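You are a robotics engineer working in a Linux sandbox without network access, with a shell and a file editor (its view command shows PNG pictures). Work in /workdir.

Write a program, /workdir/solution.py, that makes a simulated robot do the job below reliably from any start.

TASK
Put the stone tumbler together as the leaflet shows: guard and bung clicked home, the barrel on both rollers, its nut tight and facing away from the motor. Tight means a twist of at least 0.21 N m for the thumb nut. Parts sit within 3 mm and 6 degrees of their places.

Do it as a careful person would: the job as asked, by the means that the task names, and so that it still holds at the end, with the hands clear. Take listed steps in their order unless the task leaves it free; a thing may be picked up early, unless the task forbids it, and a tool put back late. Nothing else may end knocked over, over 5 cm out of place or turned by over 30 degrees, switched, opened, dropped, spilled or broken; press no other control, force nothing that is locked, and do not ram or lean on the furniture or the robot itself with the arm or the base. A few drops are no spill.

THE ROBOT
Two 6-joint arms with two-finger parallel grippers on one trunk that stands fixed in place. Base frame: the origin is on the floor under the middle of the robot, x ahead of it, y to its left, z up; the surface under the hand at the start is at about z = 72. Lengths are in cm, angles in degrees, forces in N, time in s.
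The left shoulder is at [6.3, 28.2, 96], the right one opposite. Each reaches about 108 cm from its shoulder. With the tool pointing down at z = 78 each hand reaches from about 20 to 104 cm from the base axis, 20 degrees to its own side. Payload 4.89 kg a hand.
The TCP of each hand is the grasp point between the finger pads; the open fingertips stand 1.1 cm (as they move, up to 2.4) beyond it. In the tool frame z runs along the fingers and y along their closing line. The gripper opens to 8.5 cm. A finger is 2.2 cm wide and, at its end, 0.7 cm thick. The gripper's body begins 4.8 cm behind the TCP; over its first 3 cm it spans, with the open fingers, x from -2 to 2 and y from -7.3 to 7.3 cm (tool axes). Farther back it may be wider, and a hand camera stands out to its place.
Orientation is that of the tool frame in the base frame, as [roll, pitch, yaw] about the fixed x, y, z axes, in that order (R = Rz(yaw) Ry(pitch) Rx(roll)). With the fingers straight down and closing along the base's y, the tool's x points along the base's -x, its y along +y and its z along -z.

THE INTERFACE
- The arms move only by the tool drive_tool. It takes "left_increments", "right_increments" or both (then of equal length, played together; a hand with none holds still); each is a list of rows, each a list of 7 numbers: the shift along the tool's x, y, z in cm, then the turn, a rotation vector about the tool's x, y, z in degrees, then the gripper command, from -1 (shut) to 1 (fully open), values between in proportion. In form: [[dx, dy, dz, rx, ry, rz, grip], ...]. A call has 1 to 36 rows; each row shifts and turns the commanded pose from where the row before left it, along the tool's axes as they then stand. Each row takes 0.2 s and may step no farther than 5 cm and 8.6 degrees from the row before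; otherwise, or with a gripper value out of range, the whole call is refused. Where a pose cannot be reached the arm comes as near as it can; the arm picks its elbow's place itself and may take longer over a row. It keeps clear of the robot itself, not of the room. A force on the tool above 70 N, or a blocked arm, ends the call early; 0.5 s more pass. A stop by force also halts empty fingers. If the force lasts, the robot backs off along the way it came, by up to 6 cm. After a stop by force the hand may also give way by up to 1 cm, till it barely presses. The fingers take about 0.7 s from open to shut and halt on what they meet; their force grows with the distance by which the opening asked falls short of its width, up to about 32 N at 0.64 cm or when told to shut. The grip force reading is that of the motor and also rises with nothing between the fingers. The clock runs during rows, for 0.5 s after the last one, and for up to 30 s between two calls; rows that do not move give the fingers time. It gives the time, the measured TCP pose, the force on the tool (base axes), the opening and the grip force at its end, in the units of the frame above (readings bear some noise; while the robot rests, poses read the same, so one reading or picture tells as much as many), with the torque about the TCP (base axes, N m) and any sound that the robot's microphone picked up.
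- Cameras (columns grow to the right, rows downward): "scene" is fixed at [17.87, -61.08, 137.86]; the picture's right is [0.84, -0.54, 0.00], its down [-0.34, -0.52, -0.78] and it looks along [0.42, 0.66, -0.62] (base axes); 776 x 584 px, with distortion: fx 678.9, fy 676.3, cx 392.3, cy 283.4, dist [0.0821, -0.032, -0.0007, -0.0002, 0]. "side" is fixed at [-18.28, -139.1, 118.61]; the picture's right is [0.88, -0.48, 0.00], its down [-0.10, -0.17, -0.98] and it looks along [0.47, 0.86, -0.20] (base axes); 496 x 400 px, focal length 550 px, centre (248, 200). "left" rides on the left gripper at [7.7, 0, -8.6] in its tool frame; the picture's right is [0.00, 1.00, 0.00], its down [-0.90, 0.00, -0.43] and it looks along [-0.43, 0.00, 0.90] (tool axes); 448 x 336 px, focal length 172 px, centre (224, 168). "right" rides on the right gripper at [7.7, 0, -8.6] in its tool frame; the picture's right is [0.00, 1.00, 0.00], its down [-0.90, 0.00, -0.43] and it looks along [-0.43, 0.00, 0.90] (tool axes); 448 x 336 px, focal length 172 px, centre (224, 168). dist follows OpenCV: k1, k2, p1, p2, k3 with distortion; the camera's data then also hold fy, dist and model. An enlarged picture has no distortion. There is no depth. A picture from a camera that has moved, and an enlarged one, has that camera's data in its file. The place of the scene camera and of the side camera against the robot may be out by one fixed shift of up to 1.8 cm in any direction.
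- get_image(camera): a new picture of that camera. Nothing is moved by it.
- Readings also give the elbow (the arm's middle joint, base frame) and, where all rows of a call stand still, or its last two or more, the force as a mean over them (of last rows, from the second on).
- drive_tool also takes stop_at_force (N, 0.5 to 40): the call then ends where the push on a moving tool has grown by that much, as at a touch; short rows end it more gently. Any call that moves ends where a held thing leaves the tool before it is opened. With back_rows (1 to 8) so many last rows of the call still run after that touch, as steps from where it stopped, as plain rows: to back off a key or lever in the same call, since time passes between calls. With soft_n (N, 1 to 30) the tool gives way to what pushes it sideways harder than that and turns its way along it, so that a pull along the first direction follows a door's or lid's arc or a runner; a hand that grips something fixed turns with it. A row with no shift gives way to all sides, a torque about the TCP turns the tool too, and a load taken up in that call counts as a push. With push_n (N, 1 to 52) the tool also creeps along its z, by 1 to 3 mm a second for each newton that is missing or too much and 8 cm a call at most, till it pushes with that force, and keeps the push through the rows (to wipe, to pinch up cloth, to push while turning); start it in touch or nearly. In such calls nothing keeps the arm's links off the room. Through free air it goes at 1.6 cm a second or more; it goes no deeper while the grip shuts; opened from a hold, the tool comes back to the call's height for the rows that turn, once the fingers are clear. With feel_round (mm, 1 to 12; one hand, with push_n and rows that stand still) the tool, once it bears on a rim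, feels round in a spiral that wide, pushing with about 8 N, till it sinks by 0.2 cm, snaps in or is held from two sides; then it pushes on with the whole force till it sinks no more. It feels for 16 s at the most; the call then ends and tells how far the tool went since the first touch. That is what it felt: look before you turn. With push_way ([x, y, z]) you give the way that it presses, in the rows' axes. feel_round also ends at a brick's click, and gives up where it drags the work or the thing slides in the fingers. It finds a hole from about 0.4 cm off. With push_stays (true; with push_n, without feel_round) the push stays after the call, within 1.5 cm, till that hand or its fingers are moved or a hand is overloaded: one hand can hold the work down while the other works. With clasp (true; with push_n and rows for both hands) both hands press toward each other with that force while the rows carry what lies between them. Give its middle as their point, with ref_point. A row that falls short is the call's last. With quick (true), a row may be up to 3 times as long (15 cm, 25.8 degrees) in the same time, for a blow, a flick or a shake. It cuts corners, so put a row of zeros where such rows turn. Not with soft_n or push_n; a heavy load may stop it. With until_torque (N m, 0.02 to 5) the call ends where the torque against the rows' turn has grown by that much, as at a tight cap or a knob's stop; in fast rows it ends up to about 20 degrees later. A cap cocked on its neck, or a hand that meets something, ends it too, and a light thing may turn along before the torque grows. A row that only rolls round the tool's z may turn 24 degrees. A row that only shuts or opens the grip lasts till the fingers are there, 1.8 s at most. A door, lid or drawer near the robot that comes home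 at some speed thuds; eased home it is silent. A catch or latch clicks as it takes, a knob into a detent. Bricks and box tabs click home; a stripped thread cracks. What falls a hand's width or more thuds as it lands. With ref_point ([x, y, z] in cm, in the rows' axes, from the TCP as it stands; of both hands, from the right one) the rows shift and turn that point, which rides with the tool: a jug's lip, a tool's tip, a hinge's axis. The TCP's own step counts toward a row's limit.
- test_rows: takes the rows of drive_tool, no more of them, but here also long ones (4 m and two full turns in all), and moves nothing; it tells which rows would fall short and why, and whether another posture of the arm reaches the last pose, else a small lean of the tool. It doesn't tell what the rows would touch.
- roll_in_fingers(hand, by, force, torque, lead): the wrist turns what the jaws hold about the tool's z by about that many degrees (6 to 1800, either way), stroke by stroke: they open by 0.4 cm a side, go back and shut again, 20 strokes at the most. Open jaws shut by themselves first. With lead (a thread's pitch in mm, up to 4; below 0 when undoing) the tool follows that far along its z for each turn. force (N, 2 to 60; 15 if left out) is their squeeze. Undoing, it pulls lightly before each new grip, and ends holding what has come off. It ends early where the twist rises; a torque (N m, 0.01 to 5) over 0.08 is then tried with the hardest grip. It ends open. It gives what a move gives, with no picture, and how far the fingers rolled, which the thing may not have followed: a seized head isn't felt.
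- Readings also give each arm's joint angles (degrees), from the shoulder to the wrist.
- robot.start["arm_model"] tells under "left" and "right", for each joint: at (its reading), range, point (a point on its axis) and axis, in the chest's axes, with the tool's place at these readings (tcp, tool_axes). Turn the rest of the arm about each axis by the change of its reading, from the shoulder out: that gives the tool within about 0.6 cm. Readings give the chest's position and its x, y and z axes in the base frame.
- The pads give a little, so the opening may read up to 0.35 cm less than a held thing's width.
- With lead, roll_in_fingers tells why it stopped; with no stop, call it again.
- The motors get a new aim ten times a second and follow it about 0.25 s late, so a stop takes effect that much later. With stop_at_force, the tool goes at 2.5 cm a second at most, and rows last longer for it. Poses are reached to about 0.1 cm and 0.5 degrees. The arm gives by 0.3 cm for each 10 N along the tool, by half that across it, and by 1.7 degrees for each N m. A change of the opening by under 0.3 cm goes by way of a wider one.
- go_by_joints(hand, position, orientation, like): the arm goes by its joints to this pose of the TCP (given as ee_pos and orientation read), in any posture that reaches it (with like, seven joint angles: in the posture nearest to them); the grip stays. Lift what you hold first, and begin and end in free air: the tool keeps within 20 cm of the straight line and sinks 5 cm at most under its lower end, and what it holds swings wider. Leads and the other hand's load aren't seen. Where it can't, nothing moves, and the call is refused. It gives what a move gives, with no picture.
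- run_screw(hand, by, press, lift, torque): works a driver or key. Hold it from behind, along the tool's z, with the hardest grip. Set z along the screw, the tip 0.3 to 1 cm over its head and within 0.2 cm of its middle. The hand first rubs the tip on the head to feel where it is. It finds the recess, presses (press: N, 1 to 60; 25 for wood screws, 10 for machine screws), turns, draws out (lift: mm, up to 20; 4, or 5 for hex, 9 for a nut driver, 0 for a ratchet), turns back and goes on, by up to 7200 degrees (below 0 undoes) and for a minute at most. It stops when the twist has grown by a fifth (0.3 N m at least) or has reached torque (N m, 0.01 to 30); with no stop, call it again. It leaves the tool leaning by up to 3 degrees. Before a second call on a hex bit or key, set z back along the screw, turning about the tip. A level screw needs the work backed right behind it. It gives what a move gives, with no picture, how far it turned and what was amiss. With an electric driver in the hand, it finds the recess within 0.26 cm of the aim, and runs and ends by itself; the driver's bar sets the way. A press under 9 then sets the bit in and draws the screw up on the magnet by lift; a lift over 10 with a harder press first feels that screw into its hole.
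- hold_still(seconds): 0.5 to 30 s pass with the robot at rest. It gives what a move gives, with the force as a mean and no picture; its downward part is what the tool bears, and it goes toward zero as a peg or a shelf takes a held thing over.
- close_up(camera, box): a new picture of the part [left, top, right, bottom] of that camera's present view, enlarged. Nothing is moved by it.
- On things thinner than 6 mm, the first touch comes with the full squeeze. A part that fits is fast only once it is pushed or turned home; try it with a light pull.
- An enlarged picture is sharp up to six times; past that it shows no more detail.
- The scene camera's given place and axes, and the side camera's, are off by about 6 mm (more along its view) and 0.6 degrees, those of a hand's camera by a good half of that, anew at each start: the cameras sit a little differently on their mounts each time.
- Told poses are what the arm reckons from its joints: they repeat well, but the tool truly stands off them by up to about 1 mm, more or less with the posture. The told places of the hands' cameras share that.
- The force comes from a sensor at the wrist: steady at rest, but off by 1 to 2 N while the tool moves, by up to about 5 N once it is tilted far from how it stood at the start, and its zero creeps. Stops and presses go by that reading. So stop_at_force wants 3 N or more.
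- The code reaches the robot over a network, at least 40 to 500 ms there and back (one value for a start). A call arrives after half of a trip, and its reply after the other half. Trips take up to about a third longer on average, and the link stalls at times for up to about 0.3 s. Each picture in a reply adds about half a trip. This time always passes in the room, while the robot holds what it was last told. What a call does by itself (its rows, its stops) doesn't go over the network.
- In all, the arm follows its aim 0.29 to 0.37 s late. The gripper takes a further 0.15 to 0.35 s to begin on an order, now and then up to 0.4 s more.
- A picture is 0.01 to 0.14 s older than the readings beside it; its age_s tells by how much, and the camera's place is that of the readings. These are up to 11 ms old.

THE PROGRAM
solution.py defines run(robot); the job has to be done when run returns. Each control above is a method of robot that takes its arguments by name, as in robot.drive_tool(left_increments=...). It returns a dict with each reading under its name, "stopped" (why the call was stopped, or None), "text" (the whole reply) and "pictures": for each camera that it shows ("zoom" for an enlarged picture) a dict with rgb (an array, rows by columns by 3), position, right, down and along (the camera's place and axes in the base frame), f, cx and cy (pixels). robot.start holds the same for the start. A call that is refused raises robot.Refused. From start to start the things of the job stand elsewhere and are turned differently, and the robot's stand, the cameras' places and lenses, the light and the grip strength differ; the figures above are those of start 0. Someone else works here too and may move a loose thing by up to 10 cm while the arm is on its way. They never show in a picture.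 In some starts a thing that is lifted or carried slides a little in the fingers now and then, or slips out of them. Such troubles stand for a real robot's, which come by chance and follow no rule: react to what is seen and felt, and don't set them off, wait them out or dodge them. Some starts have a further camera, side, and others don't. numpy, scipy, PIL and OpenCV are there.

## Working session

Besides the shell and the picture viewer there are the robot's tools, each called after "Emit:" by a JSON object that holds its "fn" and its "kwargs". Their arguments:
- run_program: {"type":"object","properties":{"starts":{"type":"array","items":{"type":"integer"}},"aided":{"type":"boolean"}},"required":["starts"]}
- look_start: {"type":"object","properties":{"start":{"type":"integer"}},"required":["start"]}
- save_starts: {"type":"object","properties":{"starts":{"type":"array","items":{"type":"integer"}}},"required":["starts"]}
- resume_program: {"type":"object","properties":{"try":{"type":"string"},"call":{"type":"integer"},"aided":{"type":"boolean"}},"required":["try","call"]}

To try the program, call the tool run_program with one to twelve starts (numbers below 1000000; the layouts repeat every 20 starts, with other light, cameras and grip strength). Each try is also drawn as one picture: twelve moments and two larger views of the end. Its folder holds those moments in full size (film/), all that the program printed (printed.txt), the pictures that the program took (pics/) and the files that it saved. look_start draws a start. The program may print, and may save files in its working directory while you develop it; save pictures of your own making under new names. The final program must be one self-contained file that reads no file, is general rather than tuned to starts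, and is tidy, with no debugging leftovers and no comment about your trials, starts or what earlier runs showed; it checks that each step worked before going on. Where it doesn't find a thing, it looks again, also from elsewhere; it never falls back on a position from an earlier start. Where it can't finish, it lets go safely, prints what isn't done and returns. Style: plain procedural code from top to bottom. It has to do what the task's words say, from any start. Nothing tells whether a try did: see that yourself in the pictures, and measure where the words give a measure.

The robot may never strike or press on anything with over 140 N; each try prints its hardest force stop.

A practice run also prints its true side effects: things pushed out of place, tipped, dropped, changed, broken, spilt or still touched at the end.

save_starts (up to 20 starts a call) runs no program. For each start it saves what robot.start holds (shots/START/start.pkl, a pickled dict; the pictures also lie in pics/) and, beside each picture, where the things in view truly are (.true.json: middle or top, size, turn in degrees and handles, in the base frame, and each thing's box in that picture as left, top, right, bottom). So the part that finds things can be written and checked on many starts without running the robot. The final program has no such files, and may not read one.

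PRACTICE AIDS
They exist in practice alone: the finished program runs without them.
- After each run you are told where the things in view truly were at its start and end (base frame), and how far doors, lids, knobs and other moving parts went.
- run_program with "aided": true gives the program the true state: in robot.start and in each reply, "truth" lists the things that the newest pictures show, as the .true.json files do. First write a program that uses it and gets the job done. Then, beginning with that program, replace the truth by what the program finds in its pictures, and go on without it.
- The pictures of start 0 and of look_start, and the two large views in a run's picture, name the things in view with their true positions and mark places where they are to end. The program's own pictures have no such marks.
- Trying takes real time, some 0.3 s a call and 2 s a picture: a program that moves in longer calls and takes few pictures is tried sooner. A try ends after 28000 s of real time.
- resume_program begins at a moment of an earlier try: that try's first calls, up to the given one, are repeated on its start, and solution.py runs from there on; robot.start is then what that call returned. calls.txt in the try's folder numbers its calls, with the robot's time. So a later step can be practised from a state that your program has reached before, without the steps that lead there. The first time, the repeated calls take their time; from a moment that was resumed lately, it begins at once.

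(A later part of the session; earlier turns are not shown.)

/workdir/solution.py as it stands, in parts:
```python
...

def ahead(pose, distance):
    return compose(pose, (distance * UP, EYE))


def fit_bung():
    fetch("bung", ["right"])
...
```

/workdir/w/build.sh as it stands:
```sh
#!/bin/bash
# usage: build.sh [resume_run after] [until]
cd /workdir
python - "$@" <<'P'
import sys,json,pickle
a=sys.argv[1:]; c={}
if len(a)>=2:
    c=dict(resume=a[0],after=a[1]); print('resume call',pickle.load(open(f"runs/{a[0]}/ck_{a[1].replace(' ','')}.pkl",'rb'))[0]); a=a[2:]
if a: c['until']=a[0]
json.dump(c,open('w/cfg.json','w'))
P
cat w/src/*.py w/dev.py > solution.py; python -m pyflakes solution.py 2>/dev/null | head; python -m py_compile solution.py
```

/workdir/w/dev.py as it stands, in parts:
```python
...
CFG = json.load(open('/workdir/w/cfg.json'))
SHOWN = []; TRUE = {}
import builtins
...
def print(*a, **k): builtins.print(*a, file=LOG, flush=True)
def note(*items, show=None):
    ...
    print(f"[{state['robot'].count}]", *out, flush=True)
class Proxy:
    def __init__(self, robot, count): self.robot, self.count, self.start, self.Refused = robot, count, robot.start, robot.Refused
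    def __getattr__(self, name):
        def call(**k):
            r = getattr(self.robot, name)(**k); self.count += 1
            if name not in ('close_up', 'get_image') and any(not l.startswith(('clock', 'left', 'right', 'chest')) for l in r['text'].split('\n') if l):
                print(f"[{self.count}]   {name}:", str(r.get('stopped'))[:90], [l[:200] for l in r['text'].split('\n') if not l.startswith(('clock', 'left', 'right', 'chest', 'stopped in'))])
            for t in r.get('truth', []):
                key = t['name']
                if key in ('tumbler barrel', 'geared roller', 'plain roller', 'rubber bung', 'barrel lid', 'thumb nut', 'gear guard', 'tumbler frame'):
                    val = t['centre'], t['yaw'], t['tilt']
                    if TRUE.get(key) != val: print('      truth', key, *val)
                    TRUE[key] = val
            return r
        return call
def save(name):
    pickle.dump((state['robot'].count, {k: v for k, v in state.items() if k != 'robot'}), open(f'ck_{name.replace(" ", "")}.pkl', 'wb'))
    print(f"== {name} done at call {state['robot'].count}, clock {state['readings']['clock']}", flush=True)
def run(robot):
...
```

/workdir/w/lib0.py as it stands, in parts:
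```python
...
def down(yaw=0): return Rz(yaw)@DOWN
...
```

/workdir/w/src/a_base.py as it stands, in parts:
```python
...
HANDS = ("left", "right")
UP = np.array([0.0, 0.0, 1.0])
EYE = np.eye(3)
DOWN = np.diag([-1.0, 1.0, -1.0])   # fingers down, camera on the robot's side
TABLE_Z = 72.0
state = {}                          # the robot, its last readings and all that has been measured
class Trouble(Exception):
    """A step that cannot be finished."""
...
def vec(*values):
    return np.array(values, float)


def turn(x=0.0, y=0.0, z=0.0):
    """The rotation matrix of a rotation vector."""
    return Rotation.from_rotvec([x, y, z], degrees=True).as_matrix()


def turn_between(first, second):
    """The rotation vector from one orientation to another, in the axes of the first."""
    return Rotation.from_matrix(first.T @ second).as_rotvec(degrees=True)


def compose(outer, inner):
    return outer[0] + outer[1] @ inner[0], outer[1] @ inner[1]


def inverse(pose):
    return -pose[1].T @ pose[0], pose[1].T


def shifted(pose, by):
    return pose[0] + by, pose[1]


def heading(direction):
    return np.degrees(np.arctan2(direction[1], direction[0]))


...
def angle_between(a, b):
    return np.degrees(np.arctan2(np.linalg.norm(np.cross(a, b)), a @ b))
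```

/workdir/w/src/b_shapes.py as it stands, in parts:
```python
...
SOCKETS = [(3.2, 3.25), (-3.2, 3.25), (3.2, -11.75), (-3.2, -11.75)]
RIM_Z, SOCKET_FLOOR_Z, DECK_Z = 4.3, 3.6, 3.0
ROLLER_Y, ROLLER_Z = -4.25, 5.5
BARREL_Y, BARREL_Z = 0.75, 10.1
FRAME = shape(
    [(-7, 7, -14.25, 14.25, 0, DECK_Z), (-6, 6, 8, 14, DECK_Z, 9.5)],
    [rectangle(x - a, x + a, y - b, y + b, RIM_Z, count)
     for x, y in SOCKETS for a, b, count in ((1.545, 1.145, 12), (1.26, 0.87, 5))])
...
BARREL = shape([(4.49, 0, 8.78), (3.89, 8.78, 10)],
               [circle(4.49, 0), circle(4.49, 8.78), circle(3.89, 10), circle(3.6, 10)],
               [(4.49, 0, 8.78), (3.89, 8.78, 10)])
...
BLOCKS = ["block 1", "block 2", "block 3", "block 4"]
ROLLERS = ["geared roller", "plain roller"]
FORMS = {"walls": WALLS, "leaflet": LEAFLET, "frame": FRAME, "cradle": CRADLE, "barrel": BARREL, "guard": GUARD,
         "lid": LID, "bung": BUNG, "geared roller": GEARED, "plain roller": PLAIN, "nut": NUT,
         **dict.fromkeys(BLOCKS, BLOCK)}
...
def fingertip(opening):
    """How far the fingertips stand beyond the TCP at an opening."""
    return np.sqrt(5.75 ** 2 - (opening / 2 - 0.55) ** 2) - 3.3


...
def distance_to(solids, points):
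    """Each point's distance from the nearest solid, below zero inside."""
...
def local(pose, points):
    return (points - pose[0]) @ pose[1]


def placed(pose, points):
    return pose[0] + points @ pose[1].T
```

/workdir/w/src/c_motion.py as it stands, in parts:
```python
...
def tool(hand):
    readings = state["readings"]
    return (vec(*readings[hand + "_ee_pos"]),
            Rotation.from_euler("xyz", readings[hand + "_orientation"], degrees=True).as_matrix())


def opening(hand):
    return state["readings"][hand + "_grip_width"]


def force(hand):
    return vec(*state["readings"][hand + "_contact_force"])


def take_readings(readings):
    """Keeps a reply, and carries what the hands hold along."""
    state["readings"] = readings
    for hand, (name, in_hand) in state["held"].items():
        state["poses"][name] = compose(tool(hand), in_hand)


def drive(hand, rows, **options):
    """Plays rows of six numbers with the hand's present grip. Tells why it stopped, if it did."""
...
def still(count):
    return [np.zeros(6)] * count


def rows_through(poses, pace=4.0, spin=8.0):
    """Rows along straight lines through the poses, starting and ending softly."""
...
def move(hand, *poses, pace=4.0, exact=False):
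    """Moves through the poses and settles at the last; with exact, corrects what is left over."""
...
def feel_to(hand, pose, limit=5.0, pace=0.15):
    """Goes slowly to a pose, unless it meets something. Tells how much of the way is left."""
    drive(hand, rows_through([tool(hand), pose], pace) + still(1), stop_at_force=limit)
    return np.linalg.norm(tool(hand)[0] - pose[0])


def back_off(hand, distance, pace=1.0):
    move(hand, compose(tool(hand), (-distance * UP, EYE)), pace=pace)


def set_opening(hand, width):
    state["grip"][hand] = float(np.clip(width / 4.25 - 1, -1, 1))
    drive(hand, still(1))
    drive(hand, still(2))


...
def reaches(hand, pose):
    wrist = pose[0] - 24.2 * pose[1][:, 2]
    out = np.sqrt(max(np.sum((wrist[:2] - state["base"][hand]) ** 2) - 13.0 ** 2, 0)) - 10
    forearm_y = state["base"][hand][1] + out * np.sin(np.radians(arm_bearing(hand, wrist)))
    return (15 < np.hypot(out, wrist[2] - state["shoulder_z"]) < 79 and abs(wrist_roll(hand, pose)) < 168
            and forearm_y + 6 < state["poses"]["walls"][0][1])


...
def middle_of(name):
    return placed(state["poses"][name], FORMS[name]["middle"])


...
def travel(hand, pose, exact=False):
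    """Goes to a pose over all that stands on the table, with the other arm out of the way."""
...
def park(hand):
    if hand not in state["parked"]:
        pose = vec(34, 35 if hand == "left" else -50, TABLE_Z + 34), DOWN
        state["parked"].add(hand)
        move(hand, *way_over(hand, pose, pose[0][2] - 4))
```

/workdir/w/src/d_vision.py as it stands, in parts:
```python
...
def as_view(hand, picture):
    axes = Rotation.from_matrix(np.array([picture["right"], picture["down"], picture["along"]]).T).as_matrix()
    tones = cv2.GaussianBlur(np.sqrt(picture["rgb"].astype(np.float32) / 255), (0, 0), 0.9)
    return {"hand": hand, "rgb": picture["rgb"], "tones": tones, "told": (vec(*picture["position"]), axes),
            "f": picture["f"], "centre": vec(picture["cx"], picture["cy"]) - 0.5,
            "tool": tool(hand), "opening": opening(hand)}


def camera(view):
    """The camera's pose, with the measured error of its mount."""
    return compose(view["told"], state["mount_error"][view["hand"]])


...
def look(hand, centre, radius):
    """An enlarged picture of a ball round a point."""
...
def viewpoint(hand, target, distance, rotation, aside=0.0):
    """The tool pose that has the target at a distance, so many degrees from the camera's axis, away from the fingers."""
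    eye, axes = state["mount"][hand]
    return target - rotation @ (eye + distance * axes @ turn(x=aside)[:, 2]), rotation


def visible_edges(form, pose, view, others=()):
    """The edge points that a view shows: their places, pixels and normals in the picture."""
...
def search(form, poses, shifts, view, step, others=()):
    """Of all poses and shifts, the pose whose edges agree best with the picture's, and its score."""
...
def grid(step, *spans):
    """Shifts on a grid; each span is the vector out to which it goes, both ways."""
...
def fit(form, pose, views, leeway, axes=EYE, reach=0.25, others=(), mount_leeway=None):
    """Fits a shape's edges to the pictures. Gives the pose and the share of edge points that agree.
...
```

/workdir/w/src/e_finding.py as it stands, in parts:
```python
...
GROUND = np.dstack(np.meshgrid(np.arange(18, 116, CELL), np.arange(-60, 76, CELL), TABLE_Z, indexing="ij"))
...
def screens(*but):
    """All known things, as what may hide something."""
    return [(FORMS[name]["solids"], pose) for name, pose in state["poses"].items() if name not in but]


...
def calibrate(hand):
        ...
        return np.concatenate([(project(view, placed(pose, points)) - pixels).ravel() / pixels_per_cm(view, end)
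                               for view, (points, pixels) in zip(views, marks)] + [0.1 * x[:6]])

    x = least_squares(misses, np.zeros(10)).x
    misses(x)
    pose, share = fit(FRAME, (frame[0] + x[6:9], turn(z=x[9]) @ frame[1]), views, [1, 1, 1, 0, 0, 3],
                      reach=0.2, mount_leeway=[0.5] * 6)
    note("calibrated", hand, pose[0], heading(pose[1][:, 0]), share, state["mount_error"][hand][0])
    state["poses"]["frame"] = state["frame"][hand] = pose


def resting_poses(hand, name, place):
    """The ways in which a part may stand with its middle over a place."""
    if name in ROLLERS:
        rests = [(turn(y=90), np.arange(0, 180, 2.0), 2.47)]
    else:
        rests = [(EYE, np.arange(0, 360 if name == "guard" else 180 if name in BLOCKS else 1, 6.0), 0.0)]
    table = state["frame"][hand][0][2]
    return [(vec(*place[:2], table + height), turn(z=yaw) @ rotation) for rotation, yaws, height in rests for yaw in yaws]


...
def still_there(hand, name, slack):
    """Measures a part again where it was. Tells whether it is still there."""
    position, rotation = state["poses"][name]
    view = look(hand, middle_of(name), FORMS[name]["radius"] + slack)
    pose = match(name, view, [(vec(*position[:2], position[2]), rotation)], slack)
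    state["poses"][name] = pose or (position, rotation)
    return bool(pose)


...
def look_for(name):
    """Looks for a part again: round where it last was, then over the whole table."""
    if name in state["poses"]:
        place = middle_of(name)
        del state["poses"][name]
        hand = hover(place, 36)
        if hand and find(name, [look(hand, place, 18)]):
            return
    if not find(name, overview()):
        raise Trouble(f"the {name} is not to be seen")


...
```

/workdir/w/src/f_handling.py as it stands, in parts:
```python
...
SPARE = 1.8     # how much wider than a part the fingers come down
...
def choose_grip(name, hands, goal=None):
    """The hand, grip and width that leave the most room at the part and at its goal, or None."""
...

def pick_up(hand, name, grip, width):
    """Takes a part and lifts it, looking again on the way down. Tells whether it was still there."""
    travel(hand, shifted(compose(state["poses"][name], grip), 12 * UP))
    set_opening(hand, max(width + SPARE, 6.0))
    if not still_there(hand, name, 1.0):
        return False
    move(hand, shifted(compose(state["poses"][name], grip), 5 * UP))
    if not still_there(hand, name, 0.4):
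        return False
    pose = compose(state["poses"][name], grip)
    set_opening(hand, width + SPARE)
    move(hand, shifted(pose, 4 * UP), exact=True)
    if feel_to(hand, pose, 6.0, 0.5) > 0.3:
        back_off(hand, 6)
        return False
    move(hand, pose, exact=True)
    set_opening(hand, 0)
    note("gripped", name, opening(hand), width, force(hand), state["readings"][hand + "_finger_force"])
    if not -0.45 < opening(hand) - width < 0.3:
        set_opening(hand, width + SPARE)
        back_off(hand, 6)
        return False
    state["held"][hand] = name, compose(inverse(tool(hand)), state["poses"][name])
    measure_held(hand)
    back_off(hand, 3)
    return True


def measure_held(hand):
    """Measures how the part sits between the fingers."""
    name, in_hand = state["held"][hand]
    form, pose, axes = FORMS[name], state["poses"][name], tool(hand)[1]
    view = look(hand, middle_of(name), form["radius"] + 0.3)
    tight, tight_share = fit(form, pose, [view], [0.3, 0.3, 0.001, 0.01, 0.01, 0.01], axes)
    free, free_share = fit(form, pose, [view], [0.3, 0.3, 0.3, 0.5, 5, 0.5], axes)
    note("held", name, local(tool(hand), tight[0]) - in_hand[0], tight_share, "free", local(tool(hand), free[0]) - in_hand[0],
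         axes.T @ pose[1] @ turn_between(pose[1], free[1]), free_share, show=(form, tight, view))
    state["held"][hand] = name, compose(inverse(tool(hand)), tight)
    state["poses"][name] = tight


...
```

View /workdir/w/m1.png

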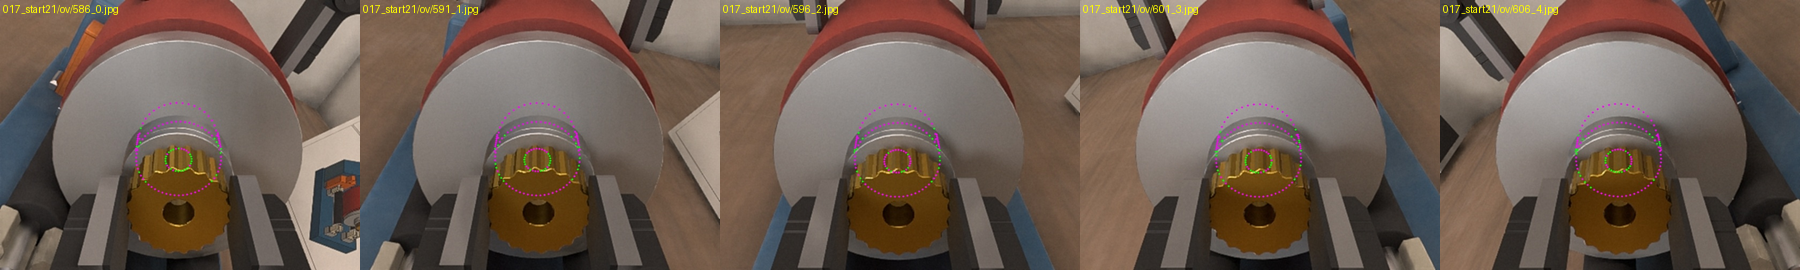

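```bash
cd /workdir
python - <<'E'
p='/workdir/w/src/c_motion.py'; s=open(p).read()
s=s.replace('''def take_readings(readings):
    """Keeps a reply, and carries what the hands hold along."""
    state["readings"] = readings
    for hand, (name, in_hand) in state["held"].items():
        state["poses"][name] = compose(tool(hand), in_hand)
''','''def twist(hand):
    return vec(*state["readings"][hand + "_moment"]) @ tool(hand)[1][:, 2]


def take_readings(readings):
    """Keeps a reply, counts the clicks in it and carries along what the hands hold."""
    state["readings"] = readings
    state["clicks"] += any(sound in str(readings.get("heard")) for sound in ("snap", "click"))
    for hand, (name, in_hand) in list(state["held"].items()):
        state["poses"][name] = compose(tool(hand), in_hand)
        if "left the tool" in str(readings["stopped"]) and hand + " hand" in readings["stopped"]:
            del state["held"][hand]
            raise Trouble(f"the {name} slipped out of the fingers")
''')
s=s.replace('''def back_off(hand, distance, pace=1.0):
    move(hand, compose(tool(hand), (-distance * UP, EYE)), pace=pace)
''','''def back_off(hand, distance, pace=1.0):
    move(hand, ahead(tool(hand), -distance), pace=pace)


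def let_go(hand, width, distance=6.0):
    state["held"].pop(hand, None)
    set_opening(hand, width)
    back_off(hand, distance)
''')
open(p,'w').write(s)
p='/workdir/w/src/a_base.py'; s=open(p).read()
s=s.replace('''def heading(''','''def ahead(pose, distance):
    return pose[0] + distance * pose[1][:, 2], pose[1]


def heading(''')
open(p,'w').write(s)
p='/workdir/w/src/e_finding.py'; s=open(p).read()
s=s.replace('''    state["poses"]["frame"] = state["frame"][hand] = pose
''','''    state["poses"]["frame"], state["table"][hand] = pose, pose[0][2]


def frame_for(hand):
    """The frame's pose, at the table's height as this arm reckons it."""
    position, rotation = state["poses"]["frame"]
    return vec(*position[:2], state["table"][hand]), rotation


def sight_frame(view):
    """Corrects the frame's place by the sockets that a view shows."""
    frame, others = frame_for(view["hand"]), screens("frame")
    if len(visible_edges(FRAME, frame, view, others)[0]) >= 30:
        pose, share = fit(FRAME, frame, [view], [0.2, 0.2, 0, 0, 0, 0], others=others)
        note("frame", pose[0] - frame[0], share, show=(FRAME, pose, view))
        if share > 0.5:
            state["poses"]["frame"] = pose
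''')
s=s.replace('table = state["frame"][hand][0][2]','table = state["table"][hand]')
s=s.replace('''        place = middle_of(name)
        del state["poses"][name]''','''        place = vec(*middle_of(name)[:2], TABLE_Z)
        del state["poses"][name]''')
s=s.replace('''[(vec(*position[:2], position[2]), rotation)]''','[(position, rotation)]')
open(p,'w').write(s)

p='/workdir/w/src/f_handling.py'; s=open(p).read()
s=s[:s.index('def pick_up')]+'''def pick_up(hand, name, grip, width):
    """Takes a part and lifts it, looking again on the way down. Tells whether it was still there."""
    set_opening(hand, max(width + SPARE, 6.0))
    travel(hand, shifted(compose(state["poses"][name], grip), 12 * UP))
    if not still_there(hand, name, 1.0):
        return False
    move(hand, shifted(compose(state["poses"][name], grip), 5 * UP))
    if not still_there(hand, name, 0.4):
        return False
    pose = compose(state["poses"][name], grip)
    set_opening(hand, width + SPARE)
    move(hand, shifted(pose, 5 * UP))
    if feel_to(hand, pose, 6.0, 0.5) > 0.4:
        back_off(hand, 6)
        return False
    move(hand, pose, exact=True)
    set_opening(hand, 0)
    note("gripped", name, opening(hand), width, state["readings"][hand + "_finger_force"])
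    if not -0.4 < opening(hand) - width < 0.35:
        let_go(hand, width + SPARE)
        return False
    state["held"][hand] = name, compose(inverse(tool(hand)), state["poses"][name])
    move(hand, shifted(tool(hand), 3 * UP), pace=1.0)
    return True


def measure_held(hand):
    """Measures how the part sits between the fingers, in which it may have slid or swung."""
    name, in_hand = state["held"][hand]
    form, pose, axes = FORMS[name], state["poses"][name], tool(hand)[1]
    view = look(hand, middle_of(name), form["radius"] + 0.6)
    kept, kept_share = fit(form, pose, [view], [0.3, 0.3, 0, 0, 0, 0], axes)
    pads = ahead(tool(hand), 1.7)[0]
    swings = [turn(*axes[:, 1] * angle) for angle in range(-24, 25, 3)]
    slid, _ = search(form, [(pads + swing @ (pose[0] - pads), swing @ pose[1]) for swing in swings],
                     grid(0.1, 1.2 * axes[:, 0], 0.1 * axes[:, 1], 1.2 * axes[:, 2]), view, 0.1)
    slid, slid_share = fit(form, slid, [view], [0.3, 0.3, 0.3, 0.5, 5, 0.5], axes)
    note("held", name, local(tool(hand), kept[0]) - in_hand[0], kept_share, "slid", local(tool(hand), slid[0]) - in_hand[0],
         axes.T @ pose[1] @ turn_between(pose[1], slid[1]), slid_share, show=(form, slid, view))
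    if max(kept_share, slid_share) < 0.5:
        raise Trouble(f"the {name} is not to be made out between the fingers")
    moved = np.linalg.norm(slid[0] - kept[0]) > 0.2 and slid_share > kept_share + 0.04
    state["poses"][name] = slid if moved else kept
    state["held"][hand] = name, compose(inverse(tool(hand)), state["poses"][name])


def tool_for(hand, pose):
    """The tool pose that puts the held part at a pose."""
    return compose(pose, inverse(state["held"][hand][1]))


def free_place(name, hand):
    """The nearest place on the table that both hands reach and that has room all round a part."""
    places = GROUND[::5, ::5].reshape(-1, 3)
    room = np.min([distance_to(solids, local(where, places + UP)) for solids, where in screens(name)]
                  + [places[:, 0] - state["table_edge"] + 4], axis=0)
    wish = np.minimum(room - FORMS[name]["radius"], 8) - 0.02 * np.linalg.norm(places - tool(hand)[0], axis=1)
    for place in places[np.argsort(-wish)]:
        if all(reaches(either, (place + lift * UP, DOWN)) for either in HANDS for lift in (3, 20)):
            return vec(*place[:2], state["table"][hand])
    raise Trouble("there is no free place on the table")


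def set_down(hand):
    """Stands the held part on a free place."""
    name, in_hand = state["held"][hand]
    points = placed((np.zeros(3), DOWN), placed(in_hand, FORMS[name]["skin"]))
    pose = free_place(name, hand) - vec(*points.mean(0)[:2], points[:, 2].min()), DOWN
    travel(hand, shifted(pose, 2 * UP))
    feel_to(hand, shifted(pose, -0.5 * UP), 3.5, 0.12)
    let_go(hand, opening(hand) + SPARE)


def fetch(name, hands, goal=None):
    """Finds a part and picks it up, by way of a free place if no grip suits its goal. Tells with which hand."""
    for attempt in range(6):
        if attempt or name not in state["poses"]:
            look_for(name)
        direct = choose_grip(name, hands, goal)
        choice = direct or choose_grip(name, HANDS)
        if choice is None:
            raise Trouble(f"there is no room to grip the {name}")
        if pick_up(choice[0], name, *choice[1:]):
            if direct:
                return choice[0]
            set_down(choice[0])
    raise Trouble(f"the {name} could not be picked up")
'''
open(p,'w').write(s)
E
cat > w/src/g_steps.py <<'E'


# ---------------------------------------------------------------- the parts that go in from above

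LYING = turn(z=90) @ turn(y=90)
PLACES = {**{name: (vec(x, y, SOCKET_FLOOR_Z), EYE) for name, (x, y) in zip(BLOCKS, SOCKETS)},
          "geared roller": (vec(-3.2, ROLLER_Y, ROLLER_Z), LYING), "plain roller": (vec(3.2, ROLLER_Y, ROLLER_Z), LYING),
          "guard": (vec(-2.42, 6.42, DECK_Z), EYE), "barrel": (vec(0, BARREL_Y, BARREL_Z), turn(x=90))}


def place_of(name, hand="left"):
    return compose(frame_for(hand), PLACES[name])


def line_up(name, height, radius):
    """Fetches a part and holds it over its place. Gives the hand and the tool pose that has the part home."""
    hand = fetch(name, HANDS, place_of(name))
    travel(hand, shifted(tool_for(hand, place_of(name, hand)), height * UP), exact=True)
    measure_held(hand)
    sight_frame(look(hand, place_of(name, hand)[0] + 0.7 * UP, radius))
    return hand, tool_for(hand, place_of(name, hand))


def short_of(hand, home):
    return -local(home, tool(hand)[0])[2]


def click_home(hand, clicks):
    """Presses harder and harder till a new click is heard; without one, tries by a light pull whether the part is fast."""
    for push in (7, 11, 16, 24):
        if state["clicks"] == clicks:
            drive(hand, still(6), push_n=push)
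    return state["clicks"] > clicks or holds_fast(hand)


def holds_fast(hand):
    """Tells whether the held part resists a light pull."""
    drive(hand, still(5), push_n=1)
    return feel_to(hand, ahead(tool(hand), -0.6), 3.5, 0.05) > 0.2


def check_seat(hand, name):
    """Lets go of a part and looks whether it sits in its place."""
    let_go(hand, opening(hand) + 1.5, 3)
    set_opening(hand, 6.5)
    back_off(hand, 6)
    form, place = FORMS[name], place_of(name, hand)
    state["poses"][name] = place
    view = look(hand, middle_of(name), form["radius"] + 1.5)
    sight_frame(view)
    place = place_of(name, hand)
    pose, share = fit(form, place, [view], [0.3, 0.3, 0.1, 1, 1, 1], others=screens(name), reach=0.4)
    note("seat", name, pose[0] - place[0], turn_between(place[1], pose[1]), share, show=(form, pose, view))
    if share < 0.55 or np.linalg.norm(pose[0] - place[0]) > 0.26:
        raise Trouble(f"the {name} does not sit in its place")


def fit_block(name):
    hand, home = line_up(name, 4.5, 2.8)
    move(hand, shifted(home, 1.1 * UP), exact=True)
    feel_to(hand, ahead(home, 0.4), 4.0, 0.08)
    note("lowered", local(home, tool(hand)[0]))
    if short_of(hand, home) > 0.35:
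        drive(hand, still(5), push_n=10, feel_round=4)
        note("felt", local(home, tool(hand)[0]))
    if short_of(hand, home) > 0.35:
        raise Trouble(f"{name} does not go into its socket")
    drive(hand, still(6), push_n=10)
    check_seat(hand, name)


def fit_roller(name):
    hand, home = line_up(name, 4.5, 10)
    move(hand, shifted(home, 2.5 * UP), exact=True)
    feel_to(hand, ahead(home, 0.4), 4.0, 0.1)
    note("lowered", local(home, tool(hand)[0]))
    if short_of(hand, home) > 0.4:
        drive(hand, still(5), push_n=6, feel_round=4)
        note("felt", local(home, tool(hand)[0]))
    if short_of(hand, home) > 0.4:
        raise Trouble(f"the {name} does not go into its bearings")
    check_seat(hand, name)


def fit_guard(name):
    hand, home = line_up(name, 7.5, 7)
    clicks = state["clicks"]
    move(hand, shifted(home, 7 * UP), exact=True)
    feel_to(hand, ahead(home, 0.4), 4.0, 0.12)
    note("lowered", local(home, tool(hand)[0]))
    if short_of(hand, home) > 0.5:
        drive(hand, still(5), push_n=8, feel_round=4)
        feel_to(hand, ahead(tool(hand), short_of(hand, home) + 0.4), 4.0, 0.12)
        note("felt", local(home, tool(hand)[0]))
    if short_of(hand, home) > 0.5 or not click_home(hand, clicks):
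        raise Trouble("the guard does not click home")
    check_seat(hand, name)
E
cat > w/src/h_level.py <<'E'


# ---------------------------------------------------------------- the parts that go on from the side

LEVEL = np.array([[0.0, 1, 0], [0, 0, 1], [1, 0, 0]])       # fingers toward the motor, camera up
ALONG_BARREL = {"bung": 9.2, "lid": 9.5, "nut": 12.0}       # how far their undersides end from the barrel's bottom
THREAD_PITCH = 1.25                                         # mm
TIGHT = 0.26                                                # N m, with a margin over what the task asks


def turning_place():
    """Where the right hand turns between down and level: high up and well to the right of the frame."""
    frame = state["poses"]["frame"][0]
    return vec(frame[0] - 3, min(frame[1] - 24, -20), TABLE_Z + 23)


def level_tool(point):
    """The level tool pose that has the held part's underside at a point."""
    rotation = state["poses"]["frame"][1] @ LEVEL
    return point - rotation @ state["held"]["right"][1][0], rotation


def go_level(pose):
    """Turns the right hand level and lowers it to a pose, where the left arm need not mind it."""
    travel("right", (turning_place(), DOWN))
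    move("right", (turning_place(), pose[1]), pace=3.0)
    move("right", (vec(*pose[0][:2], turning_place()[2]), pose[1]), pose, pace=2.5, exact=True)
    state["parked"].add("right")


def leave_level():
    position, rotation = tool("right")
    move("right", (vec(*position[:2], turning_place()[2]), rotation), (turning_place(), rotation))
    move("right", (turning_place(), DOWN))
    state["parked"].discard("right")


def sight_level(name, expected):
    """Measures a part on the rollers with the right camera. Tells how far along the barrel it is from where expected."""
    form, others = FORMS[name], screens(name)
    view = look("right", placed(expected, form["middle"]), form["radius"] + 0.5)
    pose, _ = search(form, [expected], grid(0.1, *0.3 * expected[1].T[:2], expected[1][:, 2]), view, 0.1, others)
    pose, share = fit(form, pose, [view], [0.3, 0.3, 0.3, 0, 0, 0], others=others)
    note("sight", name, local(expected, pose[0]), share, show=(form, pose, view))
    if share < 0.55:
        raise Trouble(f"the {name} is not where it should be")
    state["poses"][name] = pose
    return local(expected, pose[0])[2]


def barrel_from_above():
    """How far the barrel lies from its place, toward the motor, as the left camera sees it."""
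    place = place_of("barrel")
    middle = placed(place, BARREL["middle"])
    set_opening("left", 8.5)
    travel("left", viewpoint("left", middle, 28, DOWN, 25))
    view, others = look("left", middle, 10.5), screens("barrel")
    sight_frame(view)
    place = place_of("barrel")
    pose, _ = search(BARREL, [state["poses"]["barrel"]], grid(0.1, 0.3 * EYE[0], EYE[1]), view, 0.1, others)
    pose, share = fit(BARREL, pose, [view], [0.3, 0.3, 0.2, 1, 0, 1], others=others)
    note("barrel from above", pose[0] - place[0], share, show=(BARREL, pose, view))
    if share < 0.5:
        raise Trouble("the barrel is not to be made out from above")
    return -local(place, placed(pose, BARREL["middle"]))[2] + BARREL["middle"][2]


def fit_barrel(name):
    fetch(name, ["right"])
    place = place_of(name, "right")
    go_level(shifted(level_tool(place[0]), 2.0 * UP))
    measure_held("right")
    move("right", shifted(level_tool(place[0]), 0.8 * UP), exact=True)
    home = ahead(level_tool(place[0]), -barrel_from_above() - 0.03)
    move("right", shifted(home, 0.8 * UP), exact=True)
    feel_to("right", shifted(home, -0.5 * UP), 3.5, 0.08)
    note("lowered", tool("right")[0] - home[0])
    let_go("right", 2.6, 9)
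    sight_level(name, place)
    if abs(barrel_from_above()) > 0.22:
        raise Trouble("the barrel does not lie in its place")
    park("left")
    leave_level()


def hold_barrel():
    """Presses the barrel on the rollers with the left hand's spread fingers."""
    pose = compose(frame_for("left"), (vec(0, BARREL_Y - 3.5, BARREL_Z + 3.35 + fingertip(6.0)), turn(z=-90) @ DOWN))
    set_opening("left", 6.0)
    travel("left", shifted(pose, 0.8 * UP), exact=True)
    state["pressing"] = True
    drive("left", still(10), push_n=20, push_stays=True)
    note("holding", tool("left")[0] - pose[0], force("left"))


def release_barrel():
    drive("left", rows_through([tool("left"), ahead(tool("left"), -0.8)], 0.2) + still(1))
    state["pressing"] = False
    let_go("left", 8.5, 5)
    park("left")


def on_barrel(name):
    """Where a part ends; all but the bung go by the bung's stud."""
    if name == "bung":
        return ahead(state["poses"]["barrel"], ALONG_BARREL[name])
    return ahead(state["poses"]["bung"], ALONG_BARREL[name] - ALONG_BARREL["bung"])


def line_up_level(name, gap):
    """Fetches a part, has the barrel held and brings the part before it. Gives the tool pose that has it home."""
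    fetch(name, ["right"])
    go_level(ahead(level_tool(on_barrel(name)[0]), -9))
    hold_barrel()
    measure_held("right")
    if name == "bung":
        sight_level("barrel", state["poses"]["barrel"])
    home = level_tool(on_barrel(name)[0])
    move("right", ahead(home, -gap), exact=True)
    return home


def finish_level(name):
    """Lets go of a part on the barrel, looks whether it is all the way on, and takes both hands away."""
    let_go("right", opening("right") + 2.2, 5)
    out = sight_level(name, on_barrel(name))
    release_barrel()
    leave_level()
    if out > 0.35:
        raise Trouble(f"the {name} is not all the way on")


def fit_bung(name):
    home = line_up_level(name, 1.4)
    clicks = state["clicks"]
    feel_to("right", ahead(home, 0.4), 4.0, 0.08)
    note("entered", local(home, tool("right")[0]))
    if short_of("right", home) > 0.6:
        drive("right", still(5), push_n=8, feel_round=4)
        note("felt", local(home, tool("right")[0]))
    if short_of("right", home) > 0.6 or not click_home("right", clicks):
        raise Trouble("the bung does not click home")
    finish_level(name)


def fit_lid(name):
    home = line_up_level(name, 2.6)
    feel_to("right", ahead(home, 0.5), 4.0, 0.08)
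    note("entered", local(home, tool("right")[0]))
    for _ in range(2):
        if short_of("right", home) > 0.35:
            drive("right", still(5), push_n=8, feel_round=4)
            note("felt", local(home, tool("right")[0]))
    if short_of("right", home) > 0.35:
        raise Trouble("the lid does not go over the stud")
    finish_level(name)


def start_nut(home):
    """Sets the nut on the stud and turns it till the thread has taken it."""
    for _ in range(3):
        move("right", (ahead(home, -1.5)[0], home[1] @ turn(z=-60)), exact=True)
        feel_to("right", ahead(tool("right"), 1.5), 3.5, 0.06)
        note("entered", local(home, tool("right")[0]))
        drive("right", [vec(0, 0, 0, 0, 0, 5)] * 24, push_n=4)
        note("turned", local(home, tool("right")[0]), turn_between(home[1], tool("right")[1]))
        if holds_fast("right"):
            note("fast", local(home, tool("right")[0]))
            return
        measure_held("right")
        home = level_tool(on_barrel("nut")[0])
    raise Trouble("the nut does not take on the thread")


def regrip_nut(home, roll):
    """Opens the fingers and centres them on the nut again."""
    set_opening("right", 4.4)
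    move("right", (ahead(home, -short_of("right", home))[0], home[1] @ turn(z=roll)), exact=True)


def fit_nut(name):
    home = line_up_level(name, 1.5)
    start_nut(home)
    del state["held"]["right"]
    for _ in range(6):
        regrip_nut(home, 0)
        take_readings(state["robot"].roll_in_fingers(hand="right", by=720, force=20, torque=0.3, lead=THREAD_PITCH))
        note("rolled", local(home, tool("right")[0]), turn_between(home[1], tool("right")[1]))
        if state["readings"]["stopped"]:
            break
    hardest = 0.0
    for _ in range(3):
        regrip_nut(home, -25)
        slack = twist("right")
        set_opening("right", 0)
        twists = []
        for _ in range(14):
            drive("right", [vec(0, 0, 0, 0, 0, 3)] + still(2))
            twists.append(slack - twist("right"))
        note("twists", np.array(twists))
        hardest = max(hardest, sorted(twists)[-2])
        if hardest >= TIGHT:
            break
    regrip_nut(home, 0)
    finish_level(name)
    if hardest < TIGHT:
        raise Trouble("the nut does not get tight")
E
cat > w/src/z_run.py <<'E'


# ---------------------------------------------------------------- the job

def begin(robot):
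    start = robot.start
    chest = vec(*start["chest position"])
    state.update(robot=robot, readings=start, grip={hand: 1.0 for hand in HANDS}, shoulder_z=chest[2],
                 base={hand: (chest + start["arm_model"][hand]["point"][0])[:2] for hand in HANDS},
                 mount_error={hand: (np.zeros(3), EYE) for hand in HANDS},
                 poses={}, held={}, parked=set(), table_tint={}, table={}, clicks=0, pressing=False)
    state["wide_view"] = {hand: as_view(hand, start["pictures"][hand]) for hand in HANDS}
    state["mount"] = {hand: compose(inverse(tool(hand)), state["wide_view"][hand]["told"]) for hand in HANDS}


def clear_hands():
    """Takes both hands out of the work, and stands what they hold on the table."""
    for hand in HANDS[::-1]:
        if hand == "left" and state["pressing"]:
            release_barrel()
        elif hand not in state["held"]:
            set_opening(hand, opening(hand) + 1.0)
            back_off(hand, 5)
        else:
            back_off(hand, 4)
    if tool("right")[1][2, 2] > -0.95 and tool("right")[1][1, 2] > 0.2:
        leave_level()
    for hand in list(state["held"]):
        set_down(hand)


def attempt(name, step):
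    for left in (3, 2, 1, 0):
        try:
            return step(name)
        except Trouble as trouble:
            note("TROUBLE", trouble)
            if not left:
                raise
            clear_hands()
            look_for(name)


def steps():
    todo = ([(name, fit_block) for name in BLOCKS] + [(name, fit_roller) for name in ROLLERS]
            + [("guard", fit_guard), ("barrel", fit_barrel), ("bung", fit_bung), ("lid", fit_lid), ("nut", fit_nut)])
    return [("survey", survey, ())] + [(name, attempt, (name, step)) for name, step in todo]
E
python - <<'E'
p='/workdir/w/dev.py'; s=open(p).read()
a=s.index("            for t in r.get('truth', []):"); b=s.index("            return r\n")
s=s[:a]+'''            watch(r)
'''+s[b:]
s=s.replace('class Proxy:','''NAMES = {'tumbler barrel': 'barrel', 'geared roller': 'geared roller', 'plain roller': 'plain roller', 'rubber bung': 'bung', 'barrel lid': 'lid', 'thumb nut': 'nut', 'gear guard': 'guard', 'tumbler frame': 'frame', 'bearing block': 'block', 'roller cradle': 'cradle'}
def watch(r):
    """aided runs: report what the truth says when it differs from the program's belief"""
    if 'right_ee_pos' not in r or 'poses' not in state: return
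    T = [t for t in r.get('truth', []) if t['name'] in NAMES]
    tools = {h: (vec(*r[h + '_ee_pos']), Rotation.from_euler('xyz', r[h + '_orientation'], degrees=True).as_matrix()) for h in HANDS}
    for name in state['poses']:
        c = [t for t in T if name.startswith(NAMES[t['name']])]
        if not c or (name.startswith('block') and len(c) < 4 and not any(n == name for n, _ in state['held'].values())): continue
        hand = [h for h, (n, _) in state['held'].items() if n == name]
        pose = compose(tools[hand[0]], state['held'][hand[0]][1]) if hand else state['poses'][name]
        mid = placed(pose, FORMS[name]['middle'])
        t = min(c, key=lambda t: np.linalg.norm(t['centre'] - mid)); d = t['centre'] - mid
        if hand: d = d @ tools[hand[0]][1]
        tilt = angle_between(pose[1][:, 2], UP)
        last = TRUE.get(name, (np.zeros(3), 0))
        if np.linalg.norm(d - last[0]) > (0.3 if hand else 0.9) or abs(t['tilt'] - tilt - last[1]) > 3.5:
            print(f"[{state['robot'].count}]      TRUTH {name} {'in hand' if hand else ''} off {d} at {t['centre']} yaw {t['yaw']} tilt {t['tilt']} (believed {tilt:.0f})")
            TRUE[name] = d, t['tilt'] - tilt
class Proxy:''')
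s=s.replace("""any(not l.startswith(('clock', 'left', 'right', 'chest')) for l in r['text'].split('\\n') if l)""","""any(not l.startswith(('clock', 'left', 'right', 'chest')) and 'changed by as much as was asked' not in l for l in r['text'].split('\\n') if l)""")
s=s.replace("""clock {state['readings']['clock']}\"""","""clock {state['readings']['clock']} real {time.time() - T0:.0f}\"""").replace("SHOWN = []; ","T0 = time.time(); SHOWN = []; ")
open(p,'w').write(s)
E
w/build.sh
```

```text
(no output)
```

Emit:
{"fn": "run_program", "kwargs": {"starts": [25,27], "aided": true}}

```text
start 25: the program ran to its end; ended at 1621 s after 783 calls; force stops 0; side effects: none; picture: runs/018_start25/film.png
truly, at the start (base frame, cm): bearing block middle [40.6, 19.2, 73.4], turned 40.0 degrees; bearing block middle [37.3, 15.1, 73.4], turned -89.0 degrees; bearing block middle [71.1, 18.0, 73.4], turned -4.0 degrees; bearing block middle [48.1, -13.7, 73.4], turned -159.0 degrees; geared roller middle [61.0, 33.5, 74.5], turned -117.0 degrees; plain roller middle [59.0, 27.3, 74.5], turned -117.0 degrees; tumbler barrel middle [86.8, -29.7, 77.0], turned -21.0 degrees; barrel lid middle [49.8, -44.9, 73.2], turned 83.0 degrees; gear guard middle [47.9, 16.7, 75.3], turned -175.0 degrees; rubber bung middle [41.8, 2.6, 73.7], turned 126.0 degrees; thumb nut middle [62.1, -20.8, 72.8], turned 10.0 degrees; roller cradle middle [60.5, 30.2, 73.2], turned -117.0 degrees; tumbler frame middle [61.5, 1.3, 76.7], turned -90.0 degrees; leaflet middle [86.6, 2.1, 85.3], turned -91.0 degrees
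truly, at the end (base frame, cm): bearing block middle [64.7, -10.5, 76.9], turned -90.0 degrees; bearing block middle [58.2, 4.6, 76.9], turned -90.0 degrees; bearing block middle [58.1, -10.4, 76.9], turned -90.0 degrees; bearing block middle [64.7, 4.5, 76.9], turned 90.0 degrees; geared roller middle [58.1, -1.8, 77.6], turned 180.0 degrees; plain roller middle [64.8, -3.1, 77.6], turned 180.0 degrees; tumbler barrel middle [61.4, -2.9, 82.0], turned 180.0 degrees; barrel lid middle [61.4, -8.6, 82.0], turned 0.0 degrees; gear guard middle [59.1, 7.7, 78.3], turned -88.0 degrees; rubber bung middle [61.4, -8.9, 82.0], turned 0.0 degrees; thumb nut middle [61.4, -10.6, 82.0], turned 0.0 degrees; tumbler frame middle [61.5, 1.3, 76.7], turned -90.0 degrees; leaflet middle [86.6, 2.1, 85.3], turned -91.0 degrees; roller cradle middle [60.4, 30.2, 73.2], turned -117.0 degrees

start 27: the program ran to its end; ended at 1212 s after 605 calls; force stops 0; side effects: tb barrel is still touched; tb lid is still touched; picture: runs/018_start27/film.png
truly, at the start (base frame, cm): bearing block middle [66.7, -17.4, 73.4], turned -174.0 degrees; bearing block middle [39.9, 16.8, 73.4], turned -8.0 degrees; bearing block middle [58.4, -19.9, 73.4], turned 148.0 degrees; bearing block middle [35.5, 11.1, 73.4], turned -172.0 degrees; geared roller middle [55.2, 29.9, 74.5], turned -72.0 degrees; plain roller middle [58.3, 24.2, 74.5], turned -72.0 degrees; tumbler barrel middle [73.7, -31.3, 77.0], turned 75.0 degrees; barrel lid middle [49.6, -37.4, 73.2], turned 23.0 degrees; gear guard middle [46.7, -0.3, 75.3], turned 118.0 degrees; rubber bung middle [45.0, -11.4, 73.7], turned 126.0 degrees; thumb nut middle [56.8, -28.0, 72.8], turned -64.0 degrees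; tumbler frame middle [61.5, 1.3, 76.7], turned -90.0 degrees; roller cradle middle [57.3, 27.3, 73.2], turned -72.0 degrees; leaflet middle [81.5, -0.1, 85.3], turned -89.0 degrees; marble sample middle [59.0, -65.0, 72.8], turned -87.0 degrees; marble sample middle [51.5, -65.0, 72.8], turned -95.0 degrees
truly, at the end (base frame, cm): bearing block middle [64.7, 4.6, 76.9], turned 90.0 degrees; bearing block middle [58.2, 4.6, 77.0], turned -90.0 degrees; bearing block middle [64.8, -10.4, 76.9], turned 90.0 degrees; bearing block middle [58.2, -10.4, 77.0], turned 90.0 degrees; geared roller middle [58.1, -1.6, 77.6], turned -180.0 degrees; plain roller middle [64.8, -2.7, 77.6], turned 0.0 degrees; tumbler barrel middle [61.5, -2.7, 82.0], turned 0.0 degrees; barrel lid middle [61.5, -9.4, 82.4], turned -40.0 degrees; gear guard middle [59.1, 7.7, 78.3], turned -89.0 degrees; rubber bung middle [61.5, -8.6, 82.0], turned 0.0 degrees; thumb nut middle [56.8, -28.0, 72.8], turned -64.0 degrees; tumbler frame middle [61.5, 1.3, 76.7], turned -90.0 degrees; leaflet middle [81.5, -0.1, 85.3], turned -89.0 degrees; roller cradle middle [57.2, 27.4, 73.2], turned -72.0 degrees
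FAILED <run_path>.Trouble: the lid does not go over the stud
```

```bash
cd /workdir; wc -l w/src/*.py w/dev.py; cat w/build.sh
```

```text
   69 w/src/a_base.py
  181 w/src/b_shapes.py
  166 w/src/c_motion.py
  163 w/src/d_vision.py
  270 w/src/e_finding.py
  124 w/src/f_handling.py
   97 w/src/g_steps.py
  207 w/src/h_level.py
   47 w/src/z_run.py
   72 w/dev.py
 1396 total
#!/bin/bash
# usage: build.sh [resume_run after] [until]
cd /workdir
python - "$@" <<'P'
import sys,json,pickle
a=sys.argv[1:]; c={}
if len(a)>=2:
    c=dict(resume=a[0],after=a[1]); print('resume call',pickle.load(open(f"runs/{a[0]}/ck_{a[1].replace(' ','')}.pkl",'rb'))[0]); a=a[2:]
if a: c['until']=a[0]
json.dump(c,open('w/cfg.json','w'))
P
cat w/src/*.py w/dev.py > solution.py; python -m pyflakes solution.py 2>/dev/null | head; python -m py_compile solution.py
```

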